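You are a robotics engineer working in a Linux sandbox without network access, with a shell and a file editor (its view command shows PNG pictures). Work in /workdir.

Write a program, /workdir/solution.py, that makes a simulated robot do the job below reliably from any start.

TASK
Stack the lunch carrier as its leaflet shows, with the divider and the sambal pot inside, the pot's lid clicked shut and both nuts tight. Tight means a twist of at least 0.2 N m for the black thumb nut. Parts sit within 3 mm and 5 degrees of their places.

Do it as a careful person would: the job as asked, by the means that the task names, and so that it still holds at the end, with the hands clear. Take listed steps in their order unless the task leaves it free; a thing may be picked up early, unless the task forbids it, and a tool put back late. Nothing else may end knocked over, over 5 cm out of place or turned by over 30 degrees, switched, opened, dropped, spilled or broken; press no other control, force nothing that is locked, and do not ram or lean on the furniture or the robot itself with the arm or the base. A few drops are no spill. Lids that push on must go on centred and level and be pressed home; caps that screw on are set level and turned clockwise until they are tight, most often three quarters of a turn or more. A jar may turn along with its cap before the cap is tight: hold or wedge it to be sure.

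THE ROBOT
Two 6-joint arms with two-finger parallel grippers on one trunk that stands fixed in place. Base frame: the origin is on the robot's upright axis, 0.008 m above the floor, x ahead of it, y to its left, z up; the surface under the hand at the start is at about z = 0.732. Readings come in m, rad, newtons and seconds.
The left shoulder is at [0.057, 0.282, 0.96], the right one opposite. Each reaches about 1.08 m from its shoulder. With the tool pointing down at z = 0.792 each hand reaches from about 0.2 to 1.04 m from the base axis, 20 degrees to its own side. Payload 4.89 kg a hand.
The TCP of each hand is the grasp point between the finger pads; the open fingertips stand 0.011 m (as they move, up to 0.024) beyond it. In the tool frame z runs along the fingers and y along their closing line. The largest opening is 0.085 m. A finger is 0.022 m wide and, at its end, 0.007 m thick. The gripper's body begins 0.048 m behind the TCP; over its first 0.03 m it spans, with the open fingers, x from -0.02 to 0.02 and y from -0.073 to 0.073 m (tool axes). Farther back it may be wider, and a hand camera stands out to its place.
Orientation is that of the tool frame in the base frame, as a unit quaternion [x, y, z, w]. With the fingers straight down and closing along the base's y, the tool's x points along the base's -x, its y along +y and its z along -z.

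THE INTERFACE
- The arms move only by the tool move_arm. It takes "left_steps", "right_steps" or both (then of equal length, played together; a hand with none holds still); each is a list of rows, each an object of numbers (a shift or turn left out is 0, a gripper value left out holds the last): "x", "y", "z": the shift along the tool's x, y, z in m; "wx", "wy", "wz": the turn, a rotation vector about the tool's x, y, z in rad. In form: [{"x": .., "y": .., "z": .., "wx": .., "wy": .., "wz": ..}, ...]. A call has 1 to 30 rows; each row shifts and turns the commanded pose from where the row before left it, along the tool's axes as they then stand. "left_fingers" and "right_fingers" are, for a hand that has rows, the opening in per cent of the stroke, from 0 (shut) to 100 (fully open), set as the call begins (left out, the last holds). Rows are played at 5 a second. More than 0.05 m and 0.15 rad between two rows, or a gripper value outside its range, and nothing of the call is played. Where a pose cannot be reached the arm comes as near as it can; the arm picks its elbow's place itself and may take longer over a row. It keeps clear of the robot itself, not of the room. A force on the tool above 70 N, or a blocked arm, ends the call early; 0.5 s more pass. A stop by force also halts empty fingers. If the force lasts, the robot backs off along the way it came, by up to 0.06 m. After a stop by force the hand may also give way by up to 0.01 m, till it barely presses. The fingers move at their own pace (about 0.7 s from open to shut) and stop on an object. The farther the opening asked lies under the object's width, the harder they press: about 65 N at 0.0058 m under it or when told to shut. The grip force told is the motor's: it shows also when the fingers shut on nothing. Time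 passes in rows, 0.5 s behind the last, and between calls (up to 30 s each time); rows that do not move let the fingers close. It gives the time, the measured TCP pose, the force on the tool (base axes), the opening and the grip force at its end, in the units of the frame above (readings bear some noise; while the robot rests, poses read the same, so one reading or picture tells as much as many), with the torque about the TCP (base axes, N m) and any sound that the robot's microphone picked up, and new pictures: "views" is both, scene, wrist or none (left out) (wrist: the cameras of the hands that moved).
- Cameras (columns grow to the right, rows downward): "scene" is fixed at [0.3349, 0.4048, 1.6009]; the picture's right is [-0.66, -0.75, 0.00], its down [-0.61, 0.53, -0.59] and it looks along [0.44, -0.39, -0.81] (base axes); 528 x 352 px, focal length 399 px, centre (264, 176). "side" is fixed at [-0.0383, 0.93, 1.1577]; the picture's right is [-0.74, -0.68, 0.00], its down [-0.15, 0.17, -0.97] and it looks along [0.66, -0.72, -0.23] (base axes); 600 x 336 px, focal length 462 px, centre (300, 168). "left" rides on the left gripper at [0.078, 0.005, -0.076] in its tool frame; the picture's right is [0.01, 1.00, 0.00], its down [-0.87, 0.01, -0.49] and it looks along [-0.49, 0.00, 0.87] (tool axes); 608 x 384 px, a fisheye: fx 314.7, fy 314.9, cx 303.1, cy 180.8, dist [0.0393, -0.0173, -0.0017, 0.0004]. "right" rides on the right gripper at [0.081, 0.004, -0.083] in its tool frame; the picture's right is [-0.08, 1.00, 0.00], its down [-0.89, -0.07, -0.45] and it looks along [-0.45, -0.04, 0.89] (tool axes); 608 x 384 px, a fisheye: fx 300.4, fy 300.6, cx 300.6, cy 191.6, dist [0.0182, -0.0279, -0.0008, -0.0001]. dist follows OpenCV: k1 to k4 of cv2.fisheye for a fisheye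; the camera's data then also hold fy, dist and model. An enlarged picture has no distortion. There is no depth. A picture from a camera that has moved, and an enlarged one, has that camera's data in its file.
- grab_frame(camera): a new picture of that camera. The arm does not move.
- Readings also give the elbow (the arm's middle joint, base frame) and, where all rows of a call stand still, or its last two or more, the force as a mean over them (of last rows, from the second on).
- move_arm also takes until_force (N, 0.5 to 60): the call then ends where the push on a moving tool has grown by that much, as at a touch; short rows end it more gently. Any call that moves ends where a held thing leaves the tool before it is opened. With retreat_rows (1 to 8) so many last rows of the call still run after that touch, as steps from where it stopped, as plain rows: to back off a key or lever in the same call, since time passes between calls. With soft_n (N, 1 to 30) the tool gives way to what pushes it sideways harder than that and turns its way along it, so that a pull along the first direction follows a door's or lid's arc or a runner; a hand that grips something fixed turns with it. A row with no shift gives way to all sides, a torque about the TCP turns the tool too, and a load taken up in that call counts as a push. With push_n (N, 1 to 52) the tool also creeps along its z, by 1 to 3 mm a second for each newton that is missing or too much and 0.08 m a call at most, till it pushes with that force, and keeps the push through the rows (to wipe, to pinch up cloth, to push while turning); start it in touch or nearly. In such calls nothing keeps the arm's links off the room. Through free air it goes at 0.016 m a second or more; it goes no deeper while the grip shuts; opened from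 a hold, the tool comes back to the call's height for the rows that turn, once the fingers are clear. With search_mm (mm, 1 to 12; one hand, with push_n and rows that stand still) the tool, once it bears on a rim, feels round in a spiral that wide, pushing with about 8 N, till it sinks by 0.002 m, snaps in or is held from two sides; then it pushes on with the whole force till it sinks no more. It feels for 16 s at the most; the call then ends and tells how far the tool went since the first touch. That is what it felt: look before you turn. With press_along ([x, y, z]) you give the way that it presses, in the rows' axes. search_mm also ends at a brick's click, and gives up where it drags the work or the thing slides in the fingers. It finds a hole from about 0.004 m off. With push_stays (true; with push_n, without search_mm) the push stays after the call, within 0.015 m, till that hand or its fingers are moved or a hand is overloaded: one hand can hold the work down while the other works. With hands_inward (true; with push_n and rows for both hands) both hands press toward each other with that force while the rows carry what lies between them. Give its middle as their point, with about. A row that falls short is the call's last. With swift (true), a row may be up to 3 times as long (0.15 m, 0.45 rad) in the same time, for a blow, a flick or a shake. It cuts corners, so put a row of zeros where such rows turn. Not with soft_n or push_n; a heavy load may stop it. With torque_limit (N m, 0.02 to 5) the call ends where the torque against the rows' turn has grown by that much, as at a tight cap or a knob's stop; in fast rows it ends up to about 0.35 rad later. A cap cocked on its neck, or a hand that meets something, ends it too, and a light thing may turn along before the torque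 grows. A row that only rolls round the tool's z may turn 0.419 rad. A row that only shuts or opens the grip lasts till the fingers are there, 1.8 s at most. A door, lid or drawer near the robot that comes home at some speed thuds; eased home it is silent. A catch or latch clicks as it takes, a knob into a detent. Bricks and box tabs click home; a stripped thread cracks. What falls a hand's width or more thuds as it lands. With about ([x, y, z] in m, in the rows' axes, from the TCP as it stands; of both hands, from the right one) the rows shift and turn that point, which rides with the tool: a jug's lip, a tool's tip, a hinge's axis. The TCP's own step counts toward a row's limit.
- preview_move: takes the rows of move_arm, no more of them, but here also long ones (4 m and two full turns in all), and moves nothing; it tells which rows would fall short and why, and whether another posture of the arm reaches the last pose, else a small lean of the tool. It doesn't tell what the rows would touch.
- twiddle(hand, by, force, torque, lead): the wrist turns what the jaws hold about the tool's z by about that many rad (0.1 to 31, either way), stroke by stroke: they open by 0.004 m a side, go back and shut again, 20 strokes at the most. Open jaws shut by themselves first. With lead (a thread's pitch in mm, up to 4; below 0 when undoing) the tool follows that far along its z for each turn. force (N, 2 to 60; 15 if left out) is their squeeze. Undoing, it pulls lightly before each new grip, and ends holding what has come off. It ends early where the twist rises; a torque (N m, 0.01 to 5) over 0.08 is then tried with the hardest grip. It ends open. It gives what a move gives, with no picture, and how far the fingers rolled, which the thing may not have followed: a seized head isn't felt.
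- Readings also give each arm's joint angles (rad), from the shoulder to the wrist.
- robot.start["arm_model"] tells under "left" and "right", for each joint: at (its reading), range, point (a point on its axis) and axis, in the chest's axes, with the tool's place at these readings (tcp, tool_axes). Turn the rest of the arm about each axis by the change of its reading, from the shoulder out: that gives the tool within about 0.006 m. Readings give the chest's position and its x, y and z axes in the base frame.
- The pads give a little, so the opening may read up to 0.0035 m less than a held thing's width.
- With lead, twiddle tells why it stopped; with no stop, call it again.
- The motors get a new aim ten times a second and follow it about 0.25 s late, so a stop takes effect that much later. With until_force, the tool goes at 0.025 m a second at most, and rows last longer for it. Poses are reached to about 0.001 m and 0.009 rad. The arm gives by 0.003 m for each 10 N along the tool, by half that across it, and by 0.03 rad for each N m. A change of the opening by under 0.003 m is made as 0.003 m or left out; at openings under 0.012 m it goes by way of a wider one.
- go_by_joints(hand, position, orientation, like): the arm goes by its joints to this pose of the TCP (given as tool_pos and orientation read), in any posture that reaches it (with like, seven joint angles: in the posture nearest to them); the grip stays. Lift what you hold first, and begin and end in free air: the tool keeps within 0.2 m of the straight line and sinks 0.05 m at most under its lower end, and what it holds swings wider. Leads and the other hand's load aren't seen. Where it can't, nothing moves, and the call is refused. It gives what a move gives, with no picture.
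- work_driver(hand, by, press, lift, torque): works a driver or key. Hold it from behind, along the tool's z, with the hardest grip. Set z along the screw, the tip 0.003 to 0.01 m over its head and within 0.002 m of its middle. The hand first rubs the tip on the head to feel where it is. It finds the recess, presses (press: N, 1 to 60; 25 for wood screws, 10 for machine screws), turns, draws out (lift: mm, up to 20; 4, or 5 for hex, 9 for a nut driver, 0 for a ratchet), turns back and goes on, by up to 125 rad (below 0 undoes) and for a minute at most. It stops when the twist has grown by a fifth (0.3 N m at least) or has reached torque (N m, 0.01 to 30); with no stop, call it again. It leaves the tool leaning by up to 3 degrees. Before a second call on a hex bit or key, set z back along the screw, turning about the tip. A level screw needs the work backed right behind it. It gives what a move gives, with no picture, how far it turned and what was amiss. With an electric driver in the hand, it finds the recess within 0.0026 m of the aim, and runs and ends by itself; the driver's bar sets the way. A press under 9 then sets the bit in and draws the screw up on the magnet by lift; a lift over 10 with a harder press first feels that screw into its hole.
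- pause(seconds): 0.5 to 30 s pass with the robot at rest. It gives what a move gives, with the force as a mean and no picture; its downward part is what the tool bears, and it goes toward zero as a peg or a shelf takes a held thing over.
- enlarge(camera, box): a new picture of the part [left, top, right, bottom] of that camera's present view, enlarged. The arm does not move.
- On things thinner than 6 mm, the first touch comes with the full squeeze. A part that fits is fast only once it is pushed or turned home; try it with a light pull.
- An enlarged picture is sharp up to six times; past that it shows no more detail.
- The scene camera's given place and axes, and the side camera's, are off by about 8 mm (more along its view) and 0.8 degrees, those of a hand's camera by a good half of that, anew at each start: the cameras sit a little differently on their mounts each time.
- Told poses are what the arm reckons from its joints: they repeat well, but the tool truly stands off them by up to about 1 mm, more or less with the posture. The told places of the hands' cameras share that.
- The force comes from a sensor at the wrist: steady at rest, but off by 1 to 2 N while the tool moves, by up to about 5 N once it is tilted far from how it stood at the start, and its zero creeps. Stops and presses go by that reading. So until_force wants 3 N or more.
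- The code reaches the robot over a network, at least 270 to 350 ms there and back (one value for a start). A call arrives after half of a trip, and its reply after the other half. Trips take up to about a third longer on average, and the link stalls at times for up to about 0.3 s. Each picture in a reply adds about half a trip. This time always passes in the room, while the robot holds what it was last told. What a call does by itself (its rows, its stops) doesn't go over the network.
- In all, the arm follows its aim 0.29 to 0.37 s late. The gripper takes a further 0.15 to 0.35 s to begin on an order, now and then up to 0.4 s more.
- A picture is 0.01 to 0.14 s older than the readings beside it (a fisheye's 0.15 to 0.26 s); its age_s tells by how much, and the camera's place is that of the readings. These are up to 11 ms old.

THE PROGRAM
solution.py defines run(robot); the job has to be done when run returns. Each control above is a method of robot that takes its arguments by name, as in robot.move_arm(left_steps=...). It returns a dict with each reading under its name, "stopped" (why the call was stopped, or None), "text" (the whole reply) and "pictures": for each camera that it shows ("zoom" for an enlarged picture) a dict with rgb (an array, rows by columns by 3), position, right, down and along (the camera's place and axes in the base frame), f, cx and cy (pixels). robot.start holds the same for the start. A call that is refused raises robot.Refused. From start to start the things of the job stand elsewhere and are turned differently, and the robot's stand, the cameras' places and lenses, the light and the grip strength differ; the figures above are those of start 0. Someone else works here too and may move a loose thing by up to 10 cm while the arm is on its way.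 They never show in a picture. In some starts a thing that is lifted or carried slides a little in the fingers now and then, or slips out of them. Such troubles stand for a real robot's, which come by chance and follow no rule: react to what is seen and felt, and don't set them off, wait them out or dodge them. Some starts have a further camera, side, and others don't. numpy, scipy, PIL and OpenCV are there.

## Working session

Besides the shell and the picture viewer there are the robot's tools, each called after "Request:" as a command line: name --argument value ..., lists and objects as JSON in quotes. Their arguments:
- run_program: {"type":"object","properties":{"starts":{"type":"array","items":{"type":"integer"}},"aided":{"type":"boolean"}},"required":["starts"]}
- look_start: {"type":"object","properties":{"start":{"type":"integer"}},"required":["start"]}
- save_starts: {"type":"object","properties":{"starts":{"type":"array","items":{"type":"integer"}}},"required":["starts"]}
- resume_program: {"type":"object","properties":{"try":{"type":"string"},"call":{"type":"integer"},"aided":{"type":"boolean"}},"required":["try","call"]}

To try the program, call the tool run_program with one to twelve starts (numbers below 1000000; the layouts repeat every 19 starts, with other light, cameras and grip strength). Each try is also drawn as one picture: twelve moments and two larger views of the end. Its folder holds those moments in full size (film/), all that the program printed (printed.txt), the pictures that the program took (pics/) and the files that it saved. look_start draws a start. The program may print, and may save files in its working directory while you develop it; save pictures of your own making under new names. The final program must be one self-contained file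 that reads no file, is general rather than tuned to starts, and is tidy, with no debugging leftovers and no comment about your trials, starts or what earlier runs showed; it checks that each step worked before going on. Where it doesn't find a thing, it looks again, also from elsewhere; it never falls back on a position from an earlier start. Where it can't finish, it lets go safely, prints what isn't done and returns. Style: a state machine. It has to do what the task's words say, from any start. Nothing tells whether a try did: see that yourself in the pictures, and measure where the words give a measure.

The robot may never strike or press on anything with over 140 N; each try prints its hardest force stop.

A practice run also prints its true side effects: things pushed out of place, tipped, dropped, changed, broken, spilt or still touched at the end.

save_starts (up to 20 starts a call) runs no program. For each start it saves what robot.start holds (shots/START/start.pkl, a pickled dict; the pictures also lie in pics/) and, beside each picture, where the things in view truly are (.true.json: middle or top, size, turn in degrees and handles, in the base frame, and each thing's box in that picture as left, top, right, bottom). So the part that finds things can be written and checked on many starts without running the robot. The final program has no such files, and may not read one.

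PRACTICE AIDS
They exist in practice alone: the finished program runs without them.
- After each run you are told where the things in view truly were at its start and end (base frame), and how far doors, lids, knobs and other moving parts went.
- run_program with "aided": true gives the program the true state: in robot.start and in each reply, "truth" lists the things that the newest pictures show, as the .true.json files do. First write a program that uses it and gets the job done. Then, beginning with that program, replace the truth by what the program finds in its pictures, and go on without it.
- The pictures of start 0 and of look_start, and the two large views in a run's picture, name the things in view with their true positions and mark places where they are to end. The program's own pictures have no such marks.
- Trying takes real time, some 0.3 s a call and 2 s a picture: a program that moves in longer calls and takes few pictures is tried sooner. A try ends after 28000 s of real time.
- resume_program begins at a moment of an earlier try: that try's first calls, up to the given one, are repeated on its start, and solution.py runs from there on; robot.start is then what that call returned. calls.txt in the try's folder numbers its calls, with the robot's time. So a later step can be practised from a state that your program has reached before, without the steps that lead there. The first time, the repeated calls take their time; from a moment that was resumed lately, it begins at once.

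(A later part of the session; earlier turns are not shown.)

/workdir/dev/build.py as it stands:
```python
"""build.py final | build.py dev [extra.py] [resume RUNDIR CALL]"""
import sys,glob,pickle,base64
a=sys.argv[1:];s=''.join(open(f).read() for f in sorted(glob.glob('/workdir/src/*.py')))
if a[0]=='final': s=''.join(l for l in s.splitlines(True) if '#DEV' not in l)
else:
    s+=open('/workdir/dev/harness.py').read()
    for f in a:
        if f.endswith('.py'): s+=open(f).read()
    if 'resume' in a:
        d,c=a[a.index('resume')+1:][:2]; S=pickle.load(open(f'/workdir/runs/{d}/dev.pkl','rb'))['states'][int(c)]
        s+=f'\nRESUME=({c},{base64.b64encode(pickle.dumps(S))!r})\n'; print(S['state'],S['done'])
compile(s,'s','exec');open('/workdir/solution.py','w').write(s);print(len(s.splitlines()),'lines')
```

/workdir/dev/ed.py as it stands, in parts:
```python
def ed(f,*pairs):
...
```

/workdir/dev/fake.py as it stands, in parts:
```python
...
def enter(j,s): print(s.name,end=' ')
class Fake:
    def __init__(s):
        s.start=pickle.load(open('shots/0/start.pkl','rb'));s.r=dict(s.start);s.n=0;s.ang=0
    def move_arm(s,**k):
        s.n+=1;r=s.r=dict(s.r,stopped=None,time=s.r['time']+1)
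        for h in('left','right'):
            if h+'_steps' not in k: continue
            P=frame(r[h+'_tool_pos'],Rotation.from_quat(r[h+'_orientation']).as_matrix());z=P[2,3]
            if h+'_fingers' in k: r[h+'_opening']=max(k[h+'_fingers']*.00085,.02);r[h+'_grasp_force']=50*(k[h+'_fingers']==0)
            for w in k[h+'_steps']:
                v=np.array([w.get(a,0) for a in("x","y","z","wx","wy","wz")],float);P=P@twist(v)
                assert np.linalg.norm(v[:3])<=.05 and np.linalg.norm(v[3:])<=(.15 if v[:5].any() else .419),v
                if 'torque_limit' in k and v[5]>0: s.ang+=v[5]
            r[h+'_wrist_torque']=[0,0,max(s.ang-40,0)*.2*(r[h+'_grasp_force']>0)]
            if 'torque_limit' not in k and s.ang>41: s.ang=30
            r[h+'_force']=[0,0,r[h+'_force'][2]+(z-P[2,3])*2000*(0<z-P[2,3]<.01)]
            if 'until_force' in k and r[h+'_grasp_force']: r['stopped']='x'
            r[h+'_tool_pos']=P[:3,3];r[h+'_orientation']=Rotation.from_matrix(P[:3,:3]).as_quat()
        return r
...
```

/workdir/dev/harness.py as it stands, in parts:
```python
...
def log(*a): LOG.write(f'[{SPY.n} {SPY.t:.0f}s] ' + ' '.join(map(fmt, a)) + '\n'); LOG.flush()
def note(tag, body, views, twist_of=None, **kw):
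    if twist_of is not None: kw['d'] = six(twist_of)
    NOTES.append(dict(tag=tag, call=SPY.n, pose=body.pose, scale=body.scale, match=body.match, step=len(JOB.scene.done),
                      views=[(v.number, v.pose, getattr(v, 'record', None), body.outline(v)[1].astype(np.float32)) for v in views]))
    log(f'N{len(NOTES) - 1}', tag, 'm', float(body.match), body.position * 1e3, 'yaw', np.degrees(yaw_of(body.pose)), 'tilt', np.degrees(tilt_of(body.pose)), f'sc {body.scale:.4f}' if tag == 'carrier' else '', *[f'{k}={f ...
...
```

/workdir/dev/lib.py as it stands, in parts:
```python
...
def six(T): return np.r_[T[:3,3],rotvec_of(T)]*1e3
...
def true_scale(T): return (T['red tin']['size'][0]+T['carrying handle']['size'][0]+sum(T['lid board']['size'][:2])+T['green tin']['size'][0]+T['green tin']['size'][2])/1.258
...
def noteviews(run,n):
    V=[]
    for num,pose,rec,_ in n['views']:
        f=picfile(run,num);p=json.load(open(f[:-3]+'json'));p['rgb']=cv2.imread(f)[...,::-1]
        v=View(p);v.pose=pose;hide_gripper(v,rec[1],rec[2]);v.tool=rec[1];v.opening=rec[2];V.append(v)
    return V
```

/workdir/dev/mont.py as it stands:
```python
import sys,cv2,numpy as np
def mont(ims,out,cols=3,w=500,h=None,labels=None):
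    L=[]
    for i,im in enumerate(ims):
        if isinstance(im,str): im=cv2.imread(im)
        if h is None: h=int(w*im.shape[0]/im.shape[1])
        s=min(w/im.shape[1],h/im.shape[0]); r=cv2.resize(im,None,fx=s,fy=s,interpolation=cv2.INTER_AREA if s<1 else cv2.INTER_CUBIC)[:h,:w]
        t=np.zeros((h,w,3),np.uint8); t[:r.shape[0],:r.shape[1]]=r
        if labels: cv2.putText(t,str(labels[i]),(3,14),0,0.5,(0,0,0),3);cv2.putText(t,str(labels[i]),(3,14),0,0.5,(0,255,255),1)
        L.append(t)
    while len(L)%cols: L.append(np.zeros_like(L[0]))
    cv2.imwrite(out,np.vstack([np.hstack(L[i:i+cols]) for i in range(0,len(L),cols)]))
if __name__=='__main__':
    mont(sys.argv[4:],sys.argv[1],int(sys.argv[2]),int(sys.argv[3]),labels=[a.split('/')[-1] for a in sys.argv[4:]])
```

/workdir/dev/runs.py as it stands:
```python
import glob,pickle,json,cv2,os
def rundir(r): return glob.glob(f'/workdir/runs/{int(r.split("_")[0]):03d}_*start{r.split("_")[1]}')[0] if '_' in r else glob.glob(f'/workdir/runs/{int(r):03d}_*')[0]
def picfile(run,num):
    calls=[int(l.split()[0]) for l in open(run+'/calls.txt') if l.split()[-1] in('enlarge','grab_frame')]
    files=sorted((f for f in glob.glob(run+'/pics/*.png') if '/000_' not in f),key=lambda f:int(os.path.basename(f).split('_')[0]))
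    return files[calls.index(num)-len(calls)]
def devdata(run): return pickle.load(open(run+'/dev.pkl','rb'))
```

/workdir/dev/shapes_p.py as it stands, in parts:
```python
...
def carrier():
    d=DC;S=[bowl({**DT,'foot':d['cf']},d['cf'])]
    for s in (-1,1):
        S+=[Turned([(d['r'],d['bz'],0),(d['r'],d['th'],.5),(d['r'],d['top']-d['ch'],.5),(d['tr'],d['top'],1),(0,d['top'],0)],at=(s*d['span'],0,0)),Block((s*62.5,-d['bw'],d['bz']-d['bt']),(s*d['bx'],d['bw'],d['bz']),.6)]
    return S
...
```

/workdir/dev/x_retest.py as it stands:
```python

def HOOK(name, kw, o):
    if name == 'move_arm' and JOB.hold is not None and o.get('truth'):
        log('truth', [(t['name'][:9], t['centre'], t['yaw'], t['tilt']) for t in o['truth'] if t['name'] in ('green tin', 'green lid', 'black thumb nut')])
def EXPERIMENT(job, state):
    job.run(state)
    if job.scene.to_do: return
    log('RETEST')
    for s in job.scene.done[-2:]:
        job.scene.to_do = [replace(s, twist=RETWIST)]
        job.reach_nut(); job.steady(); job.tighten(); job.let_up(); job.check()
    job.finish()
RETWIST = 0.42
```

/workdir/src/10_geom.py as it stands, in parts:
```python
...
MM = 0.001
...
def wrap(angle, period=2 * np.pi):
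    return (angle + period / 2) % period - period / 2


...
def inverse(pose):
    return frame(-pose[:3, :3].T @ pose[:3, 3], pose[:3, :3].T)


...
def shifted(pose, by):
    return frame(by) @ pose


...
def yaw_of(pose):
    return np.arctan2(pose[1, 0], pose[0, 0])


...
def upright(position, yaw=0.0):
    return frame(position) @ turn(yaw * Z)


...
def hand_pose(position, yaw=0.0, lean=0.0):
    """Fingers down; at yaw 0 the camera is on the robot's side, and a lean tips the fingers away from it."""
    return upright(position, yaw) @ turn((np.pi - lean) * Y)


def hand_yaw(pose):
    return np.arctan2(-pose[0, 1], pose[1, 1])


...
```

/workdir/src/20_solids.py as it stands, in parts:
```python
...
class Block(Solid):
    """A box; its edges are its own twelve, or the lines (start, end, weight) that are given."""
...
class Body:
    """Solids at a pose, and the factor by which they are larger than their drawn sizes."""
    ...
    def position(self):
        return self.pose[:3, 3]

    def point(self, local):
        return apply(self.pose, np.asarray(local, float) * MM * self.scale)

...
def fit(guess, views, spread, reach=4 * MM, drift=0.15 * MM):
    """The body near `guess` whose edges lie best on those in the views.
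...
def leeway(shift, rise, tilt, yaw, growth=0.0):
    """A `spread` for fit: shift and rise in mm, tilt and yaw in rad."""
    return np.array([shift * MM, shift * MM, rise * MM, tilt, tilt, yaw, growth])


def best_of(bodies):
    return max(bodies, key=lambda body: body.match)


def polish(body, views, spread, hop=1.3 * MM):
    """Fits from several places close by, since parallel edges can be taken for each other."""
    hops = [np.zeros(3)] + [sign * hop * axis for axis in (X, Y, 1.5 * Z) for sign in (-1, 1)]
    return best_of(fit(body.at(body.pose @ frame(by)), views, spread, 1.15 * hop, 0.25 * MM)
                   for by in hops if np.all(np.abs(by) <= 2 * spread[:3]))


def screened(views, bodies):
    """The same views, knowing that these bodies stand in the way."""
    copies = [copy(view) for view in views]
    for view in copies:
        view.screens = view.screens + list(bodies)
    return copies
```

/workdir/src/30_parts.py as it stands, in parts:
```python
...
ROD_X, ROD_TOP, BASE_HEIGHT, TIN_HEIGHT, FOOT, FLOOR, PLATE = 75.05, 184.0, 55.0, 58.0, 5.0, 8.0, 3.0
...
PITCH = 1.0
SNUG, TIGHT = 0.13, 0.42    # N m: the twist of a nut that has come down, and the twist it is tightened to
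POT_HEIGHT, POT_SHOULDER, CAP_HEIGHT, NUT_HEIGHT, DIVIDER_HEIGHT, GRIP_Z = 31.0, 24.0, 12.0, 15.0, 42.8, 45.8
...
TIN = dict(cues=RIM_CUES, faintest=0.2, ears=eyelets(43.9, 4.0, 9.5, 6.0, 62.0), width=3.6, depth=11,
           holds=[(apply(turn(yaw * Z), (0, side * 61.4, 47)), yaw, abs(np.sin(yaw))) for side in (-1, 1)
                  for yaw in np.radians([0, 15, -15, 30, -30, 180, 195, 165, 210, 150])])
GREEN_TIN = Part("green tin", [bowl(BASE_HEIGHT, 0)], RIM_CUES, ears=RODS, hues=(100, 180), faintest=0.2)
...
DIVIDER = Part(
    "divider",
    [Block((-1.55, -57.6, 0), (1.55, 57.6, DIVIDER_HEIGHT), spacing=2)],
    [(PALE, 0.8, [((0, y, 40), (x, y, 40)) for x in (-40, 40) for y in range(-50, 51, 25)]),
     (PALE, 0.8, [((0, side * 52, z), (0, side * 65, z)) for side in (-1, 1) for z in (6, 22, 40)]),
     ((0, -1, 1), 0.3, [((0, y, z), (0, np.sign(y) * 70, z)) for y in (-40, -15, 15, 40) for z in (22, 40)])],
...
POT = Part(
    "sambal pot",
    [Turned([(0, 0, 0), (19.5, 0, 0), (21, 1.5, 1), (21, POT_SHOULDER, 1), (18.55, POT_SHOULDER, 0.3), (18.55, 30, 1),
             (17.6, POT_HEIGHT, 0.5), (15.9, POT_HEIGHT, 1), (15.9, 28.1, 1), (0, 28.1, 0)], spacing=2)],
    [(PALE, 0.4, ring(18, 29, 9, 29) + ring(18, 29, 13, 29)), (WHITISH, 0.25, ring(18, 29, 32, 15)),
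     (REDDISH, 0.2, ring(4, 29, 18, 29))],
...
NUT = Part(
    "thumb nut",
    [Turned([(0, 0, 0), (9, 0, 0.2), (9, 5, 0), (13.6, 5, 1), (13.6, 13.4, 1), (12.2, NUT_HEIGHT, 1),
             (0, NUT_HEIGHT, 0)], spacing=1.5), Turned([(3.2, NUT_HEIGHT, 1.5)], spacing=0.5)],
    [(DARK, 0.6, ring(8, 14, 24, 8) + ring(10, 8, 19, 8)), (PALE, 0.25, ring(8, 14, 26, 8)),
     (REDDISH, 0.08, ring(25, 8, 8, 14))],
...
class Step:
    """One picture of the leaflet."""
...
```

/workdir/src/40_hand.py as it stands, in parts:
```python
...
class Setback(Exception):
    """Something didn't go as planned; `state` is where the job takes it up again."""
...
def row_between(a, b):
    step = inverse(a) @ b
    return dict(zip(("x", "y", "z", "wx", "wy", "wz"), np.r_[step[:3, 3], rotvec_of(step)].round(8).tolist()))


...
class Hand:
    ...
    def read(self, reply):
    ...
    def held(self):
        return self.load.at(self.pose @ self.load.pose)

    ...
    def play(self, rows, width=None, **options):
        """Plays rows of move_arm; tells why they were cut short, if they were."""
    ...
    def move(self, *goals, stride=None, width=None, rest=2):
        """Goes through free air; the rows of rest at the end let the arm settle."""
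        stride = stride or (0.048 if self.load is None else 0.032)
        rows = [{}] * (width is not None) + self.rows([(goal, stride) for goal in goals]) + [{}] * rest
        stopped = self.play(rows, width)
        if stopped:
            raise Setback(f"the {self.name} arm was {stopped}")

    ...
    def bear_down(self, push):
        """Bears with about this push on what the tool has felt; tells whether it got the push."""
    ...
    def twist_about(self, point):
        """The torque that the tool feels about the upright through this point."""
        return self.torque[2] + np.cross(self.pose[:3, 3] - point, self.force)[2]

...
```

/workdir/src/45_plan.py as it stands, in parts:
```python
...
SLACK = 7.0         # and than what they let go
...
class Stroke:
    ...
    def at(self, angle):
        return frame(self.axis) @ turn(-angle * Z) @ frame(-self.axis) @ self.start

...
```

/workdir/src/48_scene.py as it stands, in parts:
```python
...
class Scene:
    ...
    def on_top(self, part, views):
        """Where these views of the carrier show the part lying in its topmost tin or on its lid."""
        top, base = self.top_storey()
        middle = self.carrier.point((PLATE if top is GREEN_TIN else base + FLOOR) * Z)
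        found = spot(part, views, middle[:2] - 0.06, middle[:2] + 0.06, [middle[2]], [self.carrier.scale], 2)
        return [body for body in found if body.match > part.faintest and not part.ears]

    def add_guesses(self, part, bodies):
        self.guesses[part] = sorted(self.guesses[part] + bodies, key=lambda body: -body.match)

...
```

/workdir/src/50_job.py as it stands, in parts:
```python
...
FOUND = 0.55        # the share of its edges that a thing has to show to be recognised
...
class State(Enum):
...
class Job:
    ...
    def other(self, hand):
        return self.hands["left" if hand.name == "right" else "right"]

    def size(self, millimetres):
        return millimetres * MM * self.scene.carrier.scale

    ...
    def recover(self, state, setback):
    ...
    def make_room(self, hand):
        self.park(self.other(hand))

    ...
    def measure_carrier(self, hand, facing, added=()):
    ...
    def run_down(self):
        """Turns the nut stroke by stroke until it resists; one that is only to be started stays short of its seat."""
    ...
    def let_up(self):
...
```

```bash
cd /workdir && . dev/env; cat > dev/t_scale.py <<'E'
exec(open('/workdir/dev/lib.py').read())
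for run in sorted(glob.glob('/workdir/runs/01[0247]_start*')):
    try: D=devdata(run)
    except Exception as e: continue
    if not D['truth']: continue
    T={}
    for n in sorted(D['truth'],reverse=True):
        for x in D['truth'][n]: T[x['name']]=x
    try: ts=true_scale(T)
    except KeyError: continue
    N=D['notes'];n0=[n for n in N if n['tag']=='carrier'][0]
    st=[n for n in N if n['tag']=='stack' and n['step']==0]
    V=noteviews(run,n0);z=T['green tin']['centre'][2]-.092*ts
    o=f"{run[-11:]} true {ts:.4f} err {1e3*(n0['scale']-ts):5.1f} dz {1e3*(n0['pose'][2,3]-z):5.1f}"
    if st:
        V2=noteviews(run,st[0]);b=Body(GREEN_TIN.solids,n0['pose'],n0['scale'])
        for W in (V2,V+V2):
            c=polish(b,W,leeway(2,2,0,.03,.03));o+=f" | {1e3*(c.scale-ts):5.1f} dz {1e3*(c.position[2]-z):5.1f} m {c.match:.2f}"
    print(o,flush=True)
E
python dev/t_scale.py
```

```text
010_start10 true 1.0000 err  -1.7 dz   0.1 |  -2.2 dz   0.7 m 0.78 |  -0.8 dz   0.0 m 0.76
010_start17 true 1.0636 err  -2.2 dz  -0.4 |  -4.1 dz  -0.3 m 0.74 |  -0.9 dz  -0.9 m 0.77
010_start18 true 1.0612 err   3.7 dz  -0.7 |   1.2 dz  -0.1 m 0.74 |   0.2 dz   0.2 m 0.71
/010_start3 true 1.0016 err   3.3 dz  -0.9 |   2.3 dz  -0.8 m 0.74 |   1.8 dz  -0.5 m 0.74
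/012_start1 true 0.9690 err  -0.3 dz   0.3 |  -1.5 dz   0.7 m 0.78 |   0.9 dz  -0.1 m 0.80
012_start14 true 0.9682 err  -2.3 dz   0.4 |   0.4 dz  -0.5 m 0.79 |  -1.1 dz  -0.1 m 0.79
/012_start3 true 1.0016 err   0.2 dz   0.5 |   0.2 dz   0.2 m 0.73 |  -0.1 dz   0.4 m 0.74
/012_start8 true 0.9467 err  -2.4 dz   1.1 |  -4.7 dz   1.2 m 0.73 |  -1.2 dz   0.4 m 0.75
/014_start0 true 0.9634 err  -6.1 dz   2.2 |  -4.6 dz   2.1 m 0.82 |  -4.9 dz   2.0 m 0.80
/014_start1 true 0.9690 err   0.9 dz  -0.2 |   1.4 dz  -0.3 m 0.78 |  -0.5 dz   0.3 m 0.78
014_start11 true 1.0405 err  -2.3 dz   1.7 |  -1.3 dz   1.1 m 0.75 |   0.1 dz   0.8 m 0.74
014_start18 true 1.0612 err   1.0 dz  -0.2 |   2.2 dz  -0.5 m 0.73 |   0.7 dz  -0.1 m 0.72
/014_start3 true 1.0016 err  -2.8 dz   0.9 |   0.1 dz   0.1 m 0.73 |  -0.8 dz   0.3 m 0.74
/014_start8 true 0.9467 err  -0.7 dz   0.0 |  -1.3 dz   0.4 m 0.78 |  -2.5 dz   0.7 m 0.78
017_start19 true 0.9634 err  -5.4 dz   1.6 |  -4.4 dz   1.7 m 0.76 |  -5.4 dz   1.8 m 0.74
017_start20 true 0.9690 err   0.2 dz   0.8 |  -3.6 dz   1.8 m 0.72 |  -1.2 dz   1.1 m 0.71
017_start21 true 1.0421 err   3.5 dz  -2.5 |  -0.8 dz  -1.2 m 0.68 |  -0.2 dz  -1.4 m 0.69
017_start24 true 1.0580 err  -1.4 dz  -0.6 |  -0.5 dz  -1.0 m 0.70 |  -1.8 dz  -0.5 m 0.73
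017_start26 true 1.0652 err   1.3 dz  -1.1 |   0.2 dz  -0.8 m 0.76 |  -0.1 dz  -0.7 m 0.77
017_start30 true 1.0405 err  -4.1 dz   0.4 |  -0.4 dz  -0.7 m 0.75 |  -0.6 dz  -0.7 m 0.73
017_start36 true 1.0636 err  -1.0 dz  -1.0 |  -3.6 dz  -0.2 m 0.62 |  -2.7 dz  -0.5 m 0.66
017_start37 true 1.0612 err  -0.7 dz  -0.4 |  -0.2 dz  -0.4 m 0.71 |  -3.5 dz   0.4 m 0.69
```

```bash
cd /workdir && . dev/env; cat > dev/sm.py <<'E'
"""sm.py RUN: per step, margins over all starts"""
import sys,re,glob,numpy as np,collections
R=collections.defaultdict(lambda:collections.defaultdict(list))
for f in sorted(sum((glob.glob(f'/workdir/runs/{int(r):03d}_*/log.txt') for r in sys.argv[1:]),[])):
    part=state=''
    for l in open(f):
        m=re.match(r'\[(\d+) (\d+)s\] (.*)',l)
        if not m: continue
        x=m.group(3)
        if x.startswith('====='): state=x.split()[1];part=' '.join(x.split()[2:-2])
        elif x.startswith('inserted'): R[part]['h'].append(float(x.split()[1]))
        elif x.startswith('N'):
            w=x.split();R[part][w[1]].append(float(w[3]))
            if w[1]=='check':
                d=np.array(x.split('d=[')[1].strip(']').split(),float);R[part]['xy'].append(np.hypot(*d[:2]));R[part]['z'].append(d[2]);R[part]['tilt'].append(np.hypot(*d[3:5]))
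for p,r in R.items():
    print(p,'| min m:',' '.join(f'{k} {min(v):.2f}' for k,v in r.items() if k not in('h','xy','z','tilt','host1','stopped')))
    if r['xy']: print('    h',np.round(sorted(r['h']),1).tolist() if len(r['h'])<16 else np.round(np.percentile(r['h'],[0,10,50,75,90,100]),1).tolist()+[len(r['h'])],'xy max %.1f z %.1f..%.1f tilt max %.0f n %d'%(max(r['xy']),min(r['z']),max(r['z']),max(r['tilt']),len(r['z'])))
E
python dev/sm.py 17; for s in 19 24 26 36 37; do echo $s; W=100 dev/lg 17 $s 'FIND_PART thumb' 'REACH_NUT' 'inserted|host1' | sed -E 's/yaw.*moved/moved/'; done
```

```text
divider | min m: carrier 0.67 part 0.70 near 0.81 load 0.68 inspect 0.58 stack 0.65 host 0.68 check 0.20
    h [-0.1, 0.7, 0.8, 0.9, 1.1, 1.9, 3.6, 3.7, 3.7, 3.9, 3.9, 4.0, 4.3, 4.4, 33.4] xy max 4.7 z -0.2..7.1 tilt max 56 n 13
yellow tin | min m: part 0.70 near 0.66 load 0.68 stack 0.54 host 0.70 check 0.69
    h [-0.9, -0.3, -0.3, -0.2, -0.2] xy max 0.5 z -0.3..0.1 tilt max 8 n 5
sambal pot | min m: part 0.70 near 0.72 load 0.65 stack 0.51 host 0.68 check 0.58
    h [-0.3, 0.4, 0.4, 0.6, 1.0] xy max 1.3 z 0.0..1.4 tilt max 17 n 5
orange lid | min m: part 0.89 near 0.79 load 0.85 stack 0.38 host 0.56 check 0.70
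    h [1.1, 1.3, 1.7, 1.9, 1.9] xy max 1.0 z -0.4..1.8 tilt max 21 n 10
red tin | min m: part 0.73 near 0.70 load 0.65 stack 0.51 host 0.67 check 0.74
    h [-1.8, -1.8, -1.7, -1.2, -1.1] xy max 0.5 z -0.1..0.1 tilt max 6 n 5
green lid | min m: part 0.66 near 0.59 load 0.56 stack 0.49 host 0.66 check 0.59
    h [-1.4, -1.2, -1.0, -0.6, -0.3] xy max 0.3 z -0.3..0.1 tilt max 10 n 5
handle | min m: part 0.75 near 0.76 load 0.64 stack 0.49 host 0.62 check 0.68
    h [-0.6, 0.2, 0.4, 0.5, 3.5] xy max 0.3 z -0.2..0.6 tilt max 5 n 5
thumb nut | min m: part 0.82 near 0.77 load 0.71 stack 0.09 host 0.66 check 0.17 carrier 0.43
    h [5.3, 5.8, 6.3, 6.6, 6.8, 7.0, 7.0, 7.8, 8.1, 15.8, 16.6, 16.7, 17.3, 17.4, 17.9] xy max 1.9 z -1.0..8.1 tilt max 31 n 50
 | min m: stack 0.46 check 0.67
    h [] xy max 1.5 z -0.9..0.8 tilt max 20 n 8
19
[280 565s] N84 host1 m 0.91 [782.71 52.63 733.97] moved=[-0.59 0.27 0.]
[282 571s] inserted 7.04 [-0.22 -0.14 6.75 -1.72 -0.08 -0.]
[307 619s] N94 host1 m 0.71 [784.5 52.79 732.82] moved=[0.08 0.09 0.]
[309 624s] inserted 16.66 [-0.59 -0.31 15.96 -0.85 5.5 1.95]
[310 626s] inserted 17.86 [1.2 -0.18 17.11 -3.15 -2.46 -4.08]
[311 629s] inserted 17.33 [0.11 0.9 16.6 -2.85 -0.51 -4.04]
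[312 631s] inserted 16.62 [-0.59 -0.61 15.93 -0.76 -4.82 4.29]
[313 634s] inserted 17.43 [0.39 0.5 16.7 6.01 0.13 5.33]
[314 637s] inserted 8.12 [-0.36 0.52 7.78 2.01 3.05 -5.6]
24
[284 555s] N88 host1 m 0.81 [742.13 56.15 731.43] moved=[0.28 0.19 0.]
[286 561s] inserted 6.59 [-0.62 -0.31 6.97 0.57 4.11 0.]
26
[277 544s] N84 host1 m 0.79 [667.65 26.23 734.45] moved=[-0.07 0.03 0.]
[279 550s] inserted 5.81 [0.55 -0.19 6.2 -0.07 -3.77 -4.46]
[304 596s] N94 host1 m 0.79 [667.24 26.25 734.86] moved=[-0.11 -0.05 0.]
[306 602s] inserted 5.27 [-0.15 0.32 5.62 0.33 0.66 0.]
36
[275 534s] N84 host1 m 0.65 [716.08 8. 743.76] moved=[0.04 0.15 0.]
[277 540s] inserted 6.98 [0.25 -0.11 7.42 -3.06 -2.56 -0.01]
[302 586s] N94 host1 m 0.54 [716. 8.01 744.38] moved=[-0.12 0.01 0.]
[304 592s] inserted 6.28 [-0.14 0.17 6.67 0.35 3.45 -0.]
37
[279 568s] N84 host1 m 0.75 [813.74 60.18 740.18] moved=[0.53 0.26 0.]
[281 574s] inserted 6.85 [-0.46 -0.37 7.27 -3.31 -3.57 -0.01]
[306 623s] N94 host1 m 0.00 [811.36 59.22 739.15] moved=[0. 0. 0.]
[308 628s] inserted 15.83 [0.56 -0.11 16.79 7.58 -2.6 -3.64]
[309 632s] inserted 7.77 [1.43 -0.42 8.24 -1.84 3.23 -4.09]
```

```bash
cd /workdir && . dev/env; W=200 dev/lg 17 24 '^\[30[0-9] ' '^\[312 ' | head -30; W=200 dev/lg 17 20 'PICK' '^\[5[3-9] ' | head; python - <<'E'
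import pickle
T=pickle.load(open('/workdir/runs/017_start24/dev.pkl','rb'))['truth']
for n in sorted(T)[-16:]:
    print(n,[(x['centre'],x['tilt']) for x in T[n] if 'nut' in x['name']])
E
grep -h -B1 -A1 "slid" runs/017_*/log.txt | grep " load " | sed -E 's/ +/ /g' | cut -c1-140
```

```text
[300 587s] . {right: 9 until_force: 4.0} [730.8 -338.9 771.3] F[0.5 1.4 0.7] T[-0.21 0.1 -0.03] o44.1 g0.1 
[301 589s] . {right: 1 f: 0.0} [730.8 -339. 771.6] F[0.5 1.6 1.1] T[-0.23 0.11 -0.04] o29.3 g92.0 
[302 591s] . {right: 7} [730.8 -339. 815.9] F[0.0 0.7 0.4] T[-0.11 0.02 -0.03] o29.3 g91.1 
[303 591s] N93 load m 0.80 [734.24 -338.8 785.68] yaw 0.07 tilt 0.22 d=[-0.19 0.04 0.17 0.41 3.8 -0.06]
[303 591s] ===== INSPECT thumb nut cpu 76
[303 591s] ===== CARRY thumb nut cpu 76
[303 591s] seat 0.12 6.11
[304 595s] . {right: 17} [763.7 -137.9 938.6] F[-0.1 0.2 0.2] T[-0.05 -0.01 -0.02] o0.0 g65.3 {stopped: stopped in row 8 (right hand): the held thing left the tool; the commanded pose is now the measu
[304 595s] SETBACK the right arm was stopped in row 8 (right hand): the held thing left the tool; the commanded pose is now the measured one
[304 595s] ===== SEARCH thumb nut cpu 77
[305 597s] . {right: 1 f: 100.0} [763.7 -137.8 938.7] F[0.2 0.2 0.7] T[-0.05 0.05 -0.01] o85.0 g0.1 
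[306 600s] . {right: 8} [744.7 -2.1 1042.9] F[0.4 0.2 0.0] T[-0.05 0.06 0.0] o85.0 g0.0 
[308 602s] . {right: 5} [729. 99.9 1043.9] F[0.2 0.3 0.6] T[-0.06 0.02 0.01] o85.0 g0.0 
[309 602s] N94 stack m 0.64 [741.72 55.64 730.29] yaw 87.95 tilt 0.00 
[309 602s] N95 check m 0.17 [744.62 134.61 906.17] yaw 87.95 tilt 1.80 d=[-0.27 -0.08 -0.57 1.89 31.3 -0.03]
[310 610s] . {right: 13} [478.6 -339. 1044.6] F[-0.4 1.0 0.3] T[-0.14 -0.05 0.0] o85.0 g0.0 
[312 613s] . {right: 8} [740.3 -339.7 1044.4] F[-0.5 0.7 0.7] T[-0.1 -0.07 0.0] o85.0 g0.0 
[45 92s] ===== PICK divider cpu 20
[46 95s] . {right: 5} [732.2 -278.8 854.4] F[-0.3 0.3 1.1] T[-0.05 -0.02 -0.02] o18.1 g0.0 
[47 95s] N2 near m 0.84 [769.17 -272.7 759.35] yaw 100.00 tilt 0.00 cost=0.31 moved=[-0.99 -0.38 0.13]
[48 98s] . {right: 10 until_force: 4.0} [738.1 -278. 808.1] F[-0.2 0.0 0.9] T[-0.02 -0.01 0.0] o18.1 g0.1 
[49 100s] . {right: 1 f: 0.0} [737.9 -277.9 807.9] F[-0.4 0.4 1.0] T[-0.06 -0.03 0.0] o3.0 g54.1 
[50 102s] . {right: 7} [738.2 -277.2 850.6] F[-0.6 -0.4 0.5] T[0.04 -0.08 0.0] o0.0 g48.0 {stopped: stopped in row 5 (right hand): the held thing left the tool; the commanded pose is now the measured 
[50 102s] SETBACK the right arm was stopped in row 5 (right hand): the held thing left the tool; the commanded pose is now the measured one
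[50 102s] ===== SEARCH divider cpu 20
[51 104s] . {right: 1 f: 100.0} [738.3 -277.2 850.6] F[-0.5 -0.3 0.0] T[0.03 -0.07 0.0] o85.1 g0.1 
[52 107s] . {right: 11} [692.9 80.3 989.1] F[0.0 -0.4 0.4] T[0.05 -0.01 0.0] o85.1 g0.1 
302 [([0.739, -0.024, 0.923], 0), ([0.735, -0.339, 0.793], 0)]
303 [([0.739, -0.024, 0.923], 0), ([0.735, -0.339, 0.793], 0)]
304 [([0.739, -0.024, 0.923], 0), ([0.758, -0.181, 0.749], 0)]
305 [([0.739, -0.024, 0.923], 0), ([0.758, -0.181, 0.749], 0)]
306 [([0.739, -0.024, 0.923], 0), ([0.758, -0.181, 0.749], 0)]
307 [([0.739, -0.024, 0.923], 0), ([0.758, -0.181, 0.749], 0)]
308 [([0.739, -0.024, 0.923], 0), ([0.758, -0.181, 0.749], 0)]
309 [([0.739, -0.024, 0.923], 0), ([0.758, -0.181, 0.749], 0)]
310 [([0.739, -0.024, 0.923], 0), ([0.758, -0.181, 0.749], 0)]
311 [([0.739, -0.024, 0.923], 0), ([0.758, -0.181, 0.749], 0)]
312 [([0.739, -0.024, 0.923], 0), ([0.758, -0.181, 0.749], 0)]
313 [([0.739, -0.024, 0.923], 0), ([0.758, -0.181, 0.749], 0)]
314 [([0.739, -0.024, 0.923], 0), ([0.758, -0.181, 0.749], 0)]
315 [([0.739, -0.024, 0.923], 0), ([0.758, -0.181, 0.749], 0)]
316 [([0.739, -0.024, 0.923], 0), ([0.758, -0.181, 0.749], 0)]
317 [([0.739, -0.024, 0.923], 0), ([0.758, -0.181, 0.749], 0)]
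[96 191s] N20 load m 0.74 [741.94 56.38 895.45] yaw 84.64 tilt 0.37 d=[ 3.45 -0.25 -1.3 -2.7 -7.92 55.46]
[253 495s] N74 load m 0.77 [742.03 55.97 938.85] yaw -91.94 tilt 1.15 d=[ 0.43 -0.02 -2.24 -1.25 -16.53 -3.11]
[221 454s] N60 load m 0.64 [814.26 59.76 937.88] yaw 16.69 tilt 1.48 d=[-0.52 0.55 2.09 17.73 20.85 -1.09]
```

```bash
cd /workdir && . dev/env; cat dev/ed.py; grep -n "twist\b" src/4*.py src/50*.py src/30*.py | grep -v twist_ | cut -c1-150; cat > /tmp/e.py <<'E'
from ed import ed
ed('30',
 "SNUG, TIGHT = 0.13…POT_HEIGHT, POT", """SNUG = 0.13                             # N m: the twist of a nut that has come down on the handle
TIGHT = {0.7: 1, 0.42: 5, 0.25: 36}     # twists (N m), and after how many nudges that bear them a nut is tight
""",
 "Block((-1.55, -57.6, 0), (1.55, 57.6, DIVIDER_HEIGHT)", "Block((-1.55, -57.9, 0), (1.55, 57.9, DIVIDER_HEIGHT)",
 "    twist: float = 0.0      # for a nut that is on its rod already: how hard it is to be screwed down\n",
 "    action: str = \"fit\"     # or, for a nut that is on its rod already, \"start\" or \"tighten\"\n",
 "Step(DIVIDER, \"right\", PLATE * Z, BASE_HEIGHT - PLATE,", "Step(DIVIDER, \"right\", SLOT_FLOOR * Z, BASE_HEIGHT - SLOT_FLOOR,",
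 "STOREY = TIN", "SLOT_FLOOR = 4.2\nSTOREY = TIN",
 "*nuts, replace(nuts[1], twist=SNUG), replace(nuts[0], twist=TIGHT), replace(nuts[1], twist=TIGHT)]",
 "*nuts, replace(nuts[1], action=\"start\"), *(replace(nut, action=\"tighten\") for nut in nuts)]")
ed('48', "self.to_do if not step.twist)", "self.to_do if step.action == \"fit\")", "hand.name and not step.twist}", "hand.name and step.action == \"fit\"}")
ed('45', "    def moved(self, by):", """    def angle_of(self, pose):
        return wrap(hand_yaw(self.start) - hand_yaw(pose))

    def moved(self, by):""")
ed('40',
 "    def bear_down…    def twist_about", '''    def bear_down(self, push):
        """Bears with about this push on what the tool has felt; tells whether it got the push."""
        for attempt in range(6):
            if self.borne[2] > 0.8 * push or attempt and self.borne[2] < 0.2 * push:
                break
            self.move(shifted(self.pose, (self.borne - push * Z) * [0.15, 0.15, 0.4] * MM))
        return self.borne[2] > 0.6 * push

    def swing(self, stroke, angle, width=None, pace=0.41, **options):
        """Sets the fingers, then turns by this angle clockwise round the stroke's axis; tells whether it was stopped."""
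        count = int(abs(angle) / (min(pace, 0.14) if stroke.lean else pace)) + 1
        rows = [{}] * (width is not None) + [row_between(stroke.start, stroke.at(angle / count))] * count
        return bool(self.play(rows, width, **options))

''',
 "    def blocks(self, opening=None):", '''    @property
    def borne(self):
        """The force that has come on the tool since it last set out to feel for something."""
        return self.force - self.unloaded

    def blocks(self, opening=None):''')
ed('50',
 "FOUND = 0.55…\n\nclass State", """FOUND = 0.55        # the share of its edges that a thing has to show to be recognised,
CONFIRMED = 0.45    # the share that will do for a part where it is expected,
STILL_THERE = 0.3   # and for the whole stack, many of whose edges are faint
PATIENCE = 8        # setbacks in one step before the job is given up
NUDGE = 0.12        # rad: the steps in which a nut is tightened
""",
 "class Job:", '''def is_tight(twists):
    return any(np.sum(np.greater(twists, twist)) >= count for twist, count in TIGHT.items())


class Job:''',
 "                state = self.recover(state, setback)\n", """                state = self.recover(state, setback)
            except self.robot.Refused as refusal:
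                state = self.recover(state, Setback(refusal))
""",
 "if held.match < STILL_THERE or not", "if held.match < CONFIRMED or not",
 "        yaw = wrap(yaw_of(scene.carrier.pose), np.pi) if step.part is DIVIDER…        self.make_room(hand)\n        self.measure_carrier(hand, facing, []",
 """        diagonal = wrap(yaw_of(scene.carrier.pose) + np.pi / 4, np.pi / 2)
        facing = hand_pose((0, 0, 0), diagonal - np.copysign(np.pi / 2, diagonal) * (self.tries % 2))
""",
 "        body = best_of(fit(Body(step.part.solids, shifted(self.seat…        note(\"check\"",
 """        rough, fine = leeway(3, 3, 0.05, 0.05), leeway(2, 2, 0.03, 0.02)
        if step.part is DIVIDER:    # its ends are hidden in the slots
            rough[1] = fine[1] = 0
        guess = Body(step.part.solids, self.seat, scene.carrier.scale)
        body = best_of(fit(guess.at(shifted(self.seat, by * MM * Z)), views, rough) for by in np.arange(0, proud + 7, 3))
        body = polish(body, views, fine)
""",
 "return (body.match > FOUND and np.linalg.norm(off", "return (body.match > CONFIRMED and np.linalg.norm(off",
 "State.REACH_NUT if self.step.twist else State.SEARCH)", "State.SEARCH if self.step.action == \"fit\" else State.REACH_NUT)",
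 "    def turn_nut…    # ---- states", '''    def keep_steady(self):
        """Keeps up the other hand's push on the lid; it is harder after each setback."""
        hand, holder = self.hand, self.other(self.hand)
        if hand.reply["time"] > holder.reply["time"]:
            holder.read(hand.reply)
        if not holder.bear_down(20 + 2 * self.tries):
            raise Setback("the steadying hand has lost the lid")

    def swing_back(self, turned):
        """Lets go of the nut and returns to where the stroke begins."""
        hand = self.hand
        if not hand.grips_something:
            raise Setback("the nut has left the fingers")
        hand.swing(self.stroke, -turned, self.size(NUT.width) + SLACK * MM)
        self.step.raised -= PITCH * turned / (2 * np.pi)

''',
 "for aside in (-0.05, 0.05):", "for aside in np.linspace(-0.075, 0.075, 4):",
 "            scene.add_guesses(step.part, [body] * (body.match > FOUND) + scene.on_top(step.part, self.carrier_views))",
 "            near_seat = [body] if body.match > FOUND else []\n            scene.add_guesses(step.part, near_seat + scene.on_top(step.part, self.carrier_views))",
 "if near.match < FOUND or gap", "if near.match < CONFIRMED or gap",
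 "if host.match < STILL_THERE:", "if host.match < CONFIRMED:",
 "    def run_down(self):…    def let_up", '''    def run_down(self):
        """Turns the nut stroke by stroke, slowly near its seat, until it resists; one that is only started stays short."""
        hand, step, stroke = self.hand, self.step, self.stroke
        starting = step.action == "start"
        while step.raised > (NEAR_SEAT if starting else -OVERRUN):
            self.keep_steady()
            free = hand.twist_about(stroke.axis)
            stopped = hand.swing(stroke, stroke.angle, 0, 0.41 if step.raised > NEAR_SEAT else 0.07, torque_limit=0.35)
            resists = stopped or hand.twist_about(stroke.axis) - free > SNUG
            log("tq", hand.twist_about(stroke.axis) - free + 9 * stopped, hand.borne, self.other(hand).borne)  #DEV
            self.swing_back(stroke.angle_of(hand.pose) if stopped else stroke.angle)
            if resists:
                return State.LET_UP if starting else State.TIGHTEN
            if np.linalg.norm(hand.borne[:2]) > 4:
                raise Setback("the nut has drifted against the open fingers")
        if not starting:
            raise Setback("the nut turns without coming down")
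        return State.LET_UP

    def tighten(self):
        """Nudges the nut on, and reads the twist that it bears at rest, until it is tight."""
        hand, stroke, twists = self.hand, self.stroke, []
        while self.step.raised > -OVERRUN:
            free, turned = hand.twist_about(stroke.axis), 0.0
            while turned + NUDGE <= stroke.angle and not is_tight(twists):
                self.keep_steady()
                if hand.swing(stroke, NUDGE, None if turned else 0):
                    raise Setback("the nut has jammed or left the fingers")
                twists.append(hand.twist_about(stroke.axis) - free)
                turned += NUDGE
                log("tq", twists[-1], hand.borne, self.other(hand).borne)  #DEV
            self.swing_back(turned)
            if is_tight(twists):
                return State.LET_UP
            if max(twists[-3:]) < SNUG / 2:
                return State.RUN_DOWN
        raise Setback("the nut doesn't get tight")

''',
 "NUDGE = 0.12 ", "NEAR_SEAT = 2.5     # mm over its seat from which on a nut may come down at any stroke\nOVERRUN = 4.0       # mm of thread past its seat after which a nut is taken to be turning idly\nNUDGE = 0.12 ",
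 "step.part is NUT and step.twist < TIGHT else 0", "step.part is NUT and step.action != \"tighten\" else 0",
 "return State.REACH_NUT if self.step.twist else State.FIND_PART", "return State.FIND_PART if self.step.action == \"fit\" else State.REACH_NUT",
 "        print(\"not done:\"…        if self.hold is not None:\n            self.let_up()",
 "        print(\"not done:\", \", \".join(f\"{step.action} the {step.part.name}\" for step in self.scene.to_do))\n")
E
python /tmp/e.py; grep -n "\.twist\b" src/*.py; cat > dev/x_truth.py <<'E'
E
python dev/fake.py 8 11
```

```text
def ed(f,*pairs):
    import glob
    p=glob.glob(f'/workdir/src/{f}*')[0] if f[0].isdigit() else '/workdir/'+f; s=open(p).read()
    for a,b in zip(pairs[::2],pairs[1::2]):
        if '…' in a:
            x,y=a.split('…'); assert s.count(x)==1,(s.count(x),x); i=s.index(x); j=s.index(y,i+len(x)) if y else len(s); s=s[:i]+b+s[j:]
        else: assert s.count(a)==1,(s.count(a),a); s=s.replace(a,b)
    open(p,'w').write(s)
src/48_scene.py:38:        wanted = Counter(step.part for step in self.to_do if not step.twist)
src/48_scene.py:58:        parts = {step.part for step in self.to_do if step.hand == hand.name and not step.twist}
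src/50_job.py:195:                      State.REACH_NUT if self.step.twist else State.SEARCH)
src/50_job.py:204:        """One stroke, in pieces, until the twist that the nut bears at rest is enough; tells that twist."""
src/50_job.py:456:        way = step.raised + (4 if step.twist > SNUG else -1.5)
src/50_job.py:460:                return State.TIGHTEN if felt < step.twist else State.LET_UP
src/50_job.py:461:        if step.twist > SNUG:
src/50_job.py:467:            if self.turn_nut([self.stroke.angle / 4] * 4, self.step.twist) > self.step.twist:
src/50_job.py:485:        self.seated_part(step.proud if step.part is NUT and step.twist < TIGHT else 0)
src/50_job.py:490:        return State.REACH_NUT if self.step.twist else State.FIND_PART
src/50_job.py:508:        print("not done:", ", ".join(("screw down the " if step.twist else "fit the ") + step.part.name
src/30_parts.py:8:SNUG, TIGHT = 0.13, 0.42    # N m: the twist of a nut that has come down, and the twist it is tightened to
src/30_parts.py:142:    twist: float = 0.0      # for a nut that is on its rod already: how hard it is to be screwed down
src/30_parts.py:166:            *nuts, replace(nuts[1], twist=SNUG), replace(nuts[0], twist=TIGHT), replace(nuts[1], twist=TIGHT)]
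INSERT RELEASE CHECK REACH_NUT STEADY RUN_DOWN LET_UP CHECK REACH_NUT STEADY RUN_DOWN TIGHTEN tighten: the nut doesn't get tight
LET_UP REACH_NUT STEADY RUN_DOWN TIGHTEN RUN_DOWN TIGHTEN RUN_DOWN TIGHTEN RUN_DOWN TIGHTEN RUN_DOWN TIGHTEN RUN_DOWN TIGHTEN RUN_DOWN run_down: the nut turns without coming down
LET_UP REACH_NUT STEADY RUN_DOWN TIGHTEN RUN_DOWN TIGHTEN RUN_DOWN TIGHTEN RUN_DOWN TIGHTEN RUN_DOWN TIGHTEN RUN_DOWN run_down: the nut turns without coming down
LET_UP REACH_NUT STEADY RUN_DOWN run_down: the steadying hand has lost the lid
LET_UP REACH_NUT STEADY RUN_DOWN run_down: the steadying hand has lost the lid
LET_UP REACH_NUT STEADY RUN_DOWN run_down: the steadying hand has lost the lid
LET_UP REACH_NUT STEADY RUN_DOWN run_down: the steadying hand has lost the lid
LET_UP REACH_NUT STEADY RUN_DOWN run_down: the steadying hand has lost the lid
LET_UP REACH_NUT STEADY RUN_DOWN run_down: the steadying hand has lost the lid
GIVE_UP not done: tighten the thumb nut, tighten the thumb nut
FINISH 953
INSERT RELEASE CHECK REACH_NUT STEADY RUN_DOWN LET_UP CHECK REACH_NUT STEADY RUN_DOWN TIGHTEN tighten: the nut doesn't get tight
LET_UP REACH_NUT STEADY RUN_DOWN TIGHTEN RUN_DOWN TIGHTEN tighten: the nut doesn't get tight
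LET_UP REACH_NUT STEADY RUN_DOWN TIGHTEN RUN_DOWN TIGHTEN tighten: the nut doesn't get tight
LET_UP REACH_NUT STEADY RUN_DOWN run_down: the steadying hand has lost the lid
LET_UP REACH_NUT STEADY RUN_DOWN run_down: the steadying hand has lost the lid
LET_UP REACH_NUT STEADY RUN_DOWN run_down: the steadying hand has lost the lid
LET_UP REACH_NUT STEADY RUN_DOWN run_down: the steadying hand has lost the lid
LET_UP REACH_NUT STEADY RUN_DOWN run_down: the steadying hand has lost the lid
LET_UP REACH_NUT STEADY RUN_DOWN run_down: the steadying hand has lost the lid
GIVE_UP not done: tighten the thumb nut, tighten the thumb nut
FINISH 1586
```

```bash
cd /workdir && . dev/env; python - <<'E'
from ed import ed
ed('dev/fake.py',"if 'torque_limit' in k and v[5]>0","if j.hold is not None and h==j.step.hand and v[5]>0","if 'torque_limit' not in k and s.ang>41","if j.hold is None and s.ang>41","class Fake:","class Fake:\n    Refused=KeyError")
ed('dev/x_retest.py',"def EXPERIMENT…","")
E
python dev/fake.py 8; cat > /tmp/t.py <<'E'
exec(open('/workdir/dev/lib.py').read())
for s in (19,24,26,30,36,37):
    run=rundir(f'17_{s}');N=devdata(run)['notes']
    for i,n in enumerate(N):
        if n['tag']=='check' and n['step']==0:
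            c=Body(GREEN_TIN.solids,N[i-1]['pose'],n['scale']);views=screened(noteviews(run,n),[c])
            seat=upright(c.point(SLOT_FLOOR*Z),yaw_of(c.pose))
            rough, fine = leeway(3, 3, 0.05, 0.05), leeway(2, 2, 0.03, 0.02);rough[1]=fine[1]=0
            g=Body(DIVIDER.solids,seat,c.scale)
            b=polish(best_of(fit(g.at(shifted(seat, by * MM * Z)), views, rough) for by in np.arange(0, 7, 3)),views,fine)
            print(s,i,round(b.match,2),six(inverse(seat)@b.pose))
E
python /tmp/t.py
```

```text
INSERT RELEASE CHECK REACH_NUT STEADY RUN_DOWN LET_UP CHECK REACH_NUT STEADY RUN_DOWN TIGHTEN LET_UP CHECK REACH_NUT STEADY RUN_DOWN TIGHTEN LET_UP CHECK FINISH 154
19 12 0.82 [-0.1   0.03 -0.12 30.16 -5.08  5.12]
19 14 0.78 [ 0.08  0.03 -1.18 22.03 -3.64  4.96]
24 12 0.75 [ -0.28  -0.01   0.34 -33.36   0.11  -7.02]
24 14 0.73 [-0.61  0.01  0.29  1.99  3.62  2.46]
26 12 0.85 [-0.19 -0.02  1.2  25.91 -2.4   6.52]
26 14 0.82 [-0.83  0.    2.15  7.92 -3.59  3.16]
30 12 0.78 [  0.35  -0.05   0.27 -45.81   6.34  10.88]
30 14 0.83 [  0.36  -0.01  -0.87 -29.97   1.5    7.58]
30 16 0.85 [  0.51  -0.01  -1.75 -19.91   0.86   5.66]
36 12 0.76 [-0.87 -0.03  3.84 16.28 -2.65  2.83]
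36 14 0.79 [-0.2   0.01 -0.9   9.68  1.55  2.67]
37 12 0.74 [ 0.22 -0.   -0.42 -5.28 -6.36 -1.1 ]
```

```bash
cd /workdir && . dev/env; sed -i 's/g=Body(DIVIDER.solids,seat,c.scale)/g=Body([Block((-1.55,-57.9,0),(1.55,57.9,42.8),spacing=2,lines=[((x,-50,42.8),(x,50,42.8),1) for x in (-1.55,1.55)])],seat,c.scale)/' /tmp/t.py; python /tmp/t.py
```

```text
19 12 0.93 [  0.24  -0.     5.05 -22.18 -36.92  -4.69]
19 14 0.93 [  2.54   0.    -1.66   5.36 -59.47   0.85]
24 12 0.79 [  0.81  -0.02   2.27  12.62 -33.24   4.09]
24 14 0.79 [  1.83   0.01   0.63   8.23 -51.56   2.95]
26 12 0.97 [  0.97   0.    -0.26  10.34 -21.38   2.84]
26 14 0.97 [  1.36   0.    -0.04   5.31 -38.37   1.97]
30 12 0.85 [ 0.83  0.01  6.7  -9.97 26.23  2.  ]
30 14 0.96 [ -0.35  -0.01  -0.33 -15.25  17.01   6.45]
30 16 0.95 [ -0.54  -0.    -1.43 -10.69  24.19   4.92]
36 12 0.94 [  0.12  -0.01   2.98   9.06 -20.5    2.08]
36 14 0.94 [  2.01   0.    -0.48  13.08 -48.89   3.05]
37 12 0.71 [  0.94   0.04   2.1  -31.81 -40.08 -11.59]
```

```bash
cd /workdir && . dev/env; python - <<'E'
from ed import ed
ed('30',"    holds: list = field","    doubt: float = 2.5                          # by how much its height may be misjudged when it is in its place\n    holds: list = field",
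"oblong=True, width=3.1, depth=9,","oblong=True, doubt=4.5, width=3.1, depth=9,")
ed('50',"        return (body.match > CONFIRMED and np…    def seated_part","""        doubt = self.step.part.doubt
        return (body.match > CONFIRMED and np.linalg.norm(off[:2, 3]) < 3 * MM and angle < 0.07
                and -doubt < off[2, 3] / MM < proud + doubt)

""","height < step.proud + 3.5 or","height < step.proud + step.part.doubt + 1 or")
import json
T=json.load(open('dev/truth.json'))
print({k:(v['green tin']['yaw'],v['green tin']['centre'][0]) for k,v in sorted(T.items(),key=lambda x:int(x[0]))})
E
python dev/fake.py 8; python dev/build.py dev
```

```text
{'0': (-163.0, 0.782), '1': (-99.0, 0.626), '2': (-107.0, 0.771), '3': (-61.0, 0.695), '4': (13.0, 0.775), '5': (87.0, 0.742), '6': (167.0, 0.784), '7': (-98.0, 0.668), '8': (25.0, 0.727), '9': (-173.0, 0.73), '10': (53.0, 0.748), '11': (-51.0, 0.83), '12': (87.0, 0.736), '13': (-117.0, 0.767), '14': (-78.0, 0.611), '15': (62.0, 0.811), '16': (93.0, 0.772), '17': (-107.0, 0.715), '18': (-163.0, 0.813)}
INSERT RELEASE CHECK REACH_NUT STEADY RUN_DOWN LET_UP CHECK REACH_NUT STEADY RUN_DOWN TIGHTEN LET_UP CHECK REACH_NUT STEADY RUN_DOWN TIGHTEN LET_UP CHECK FINISH 154
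1924 lines
```

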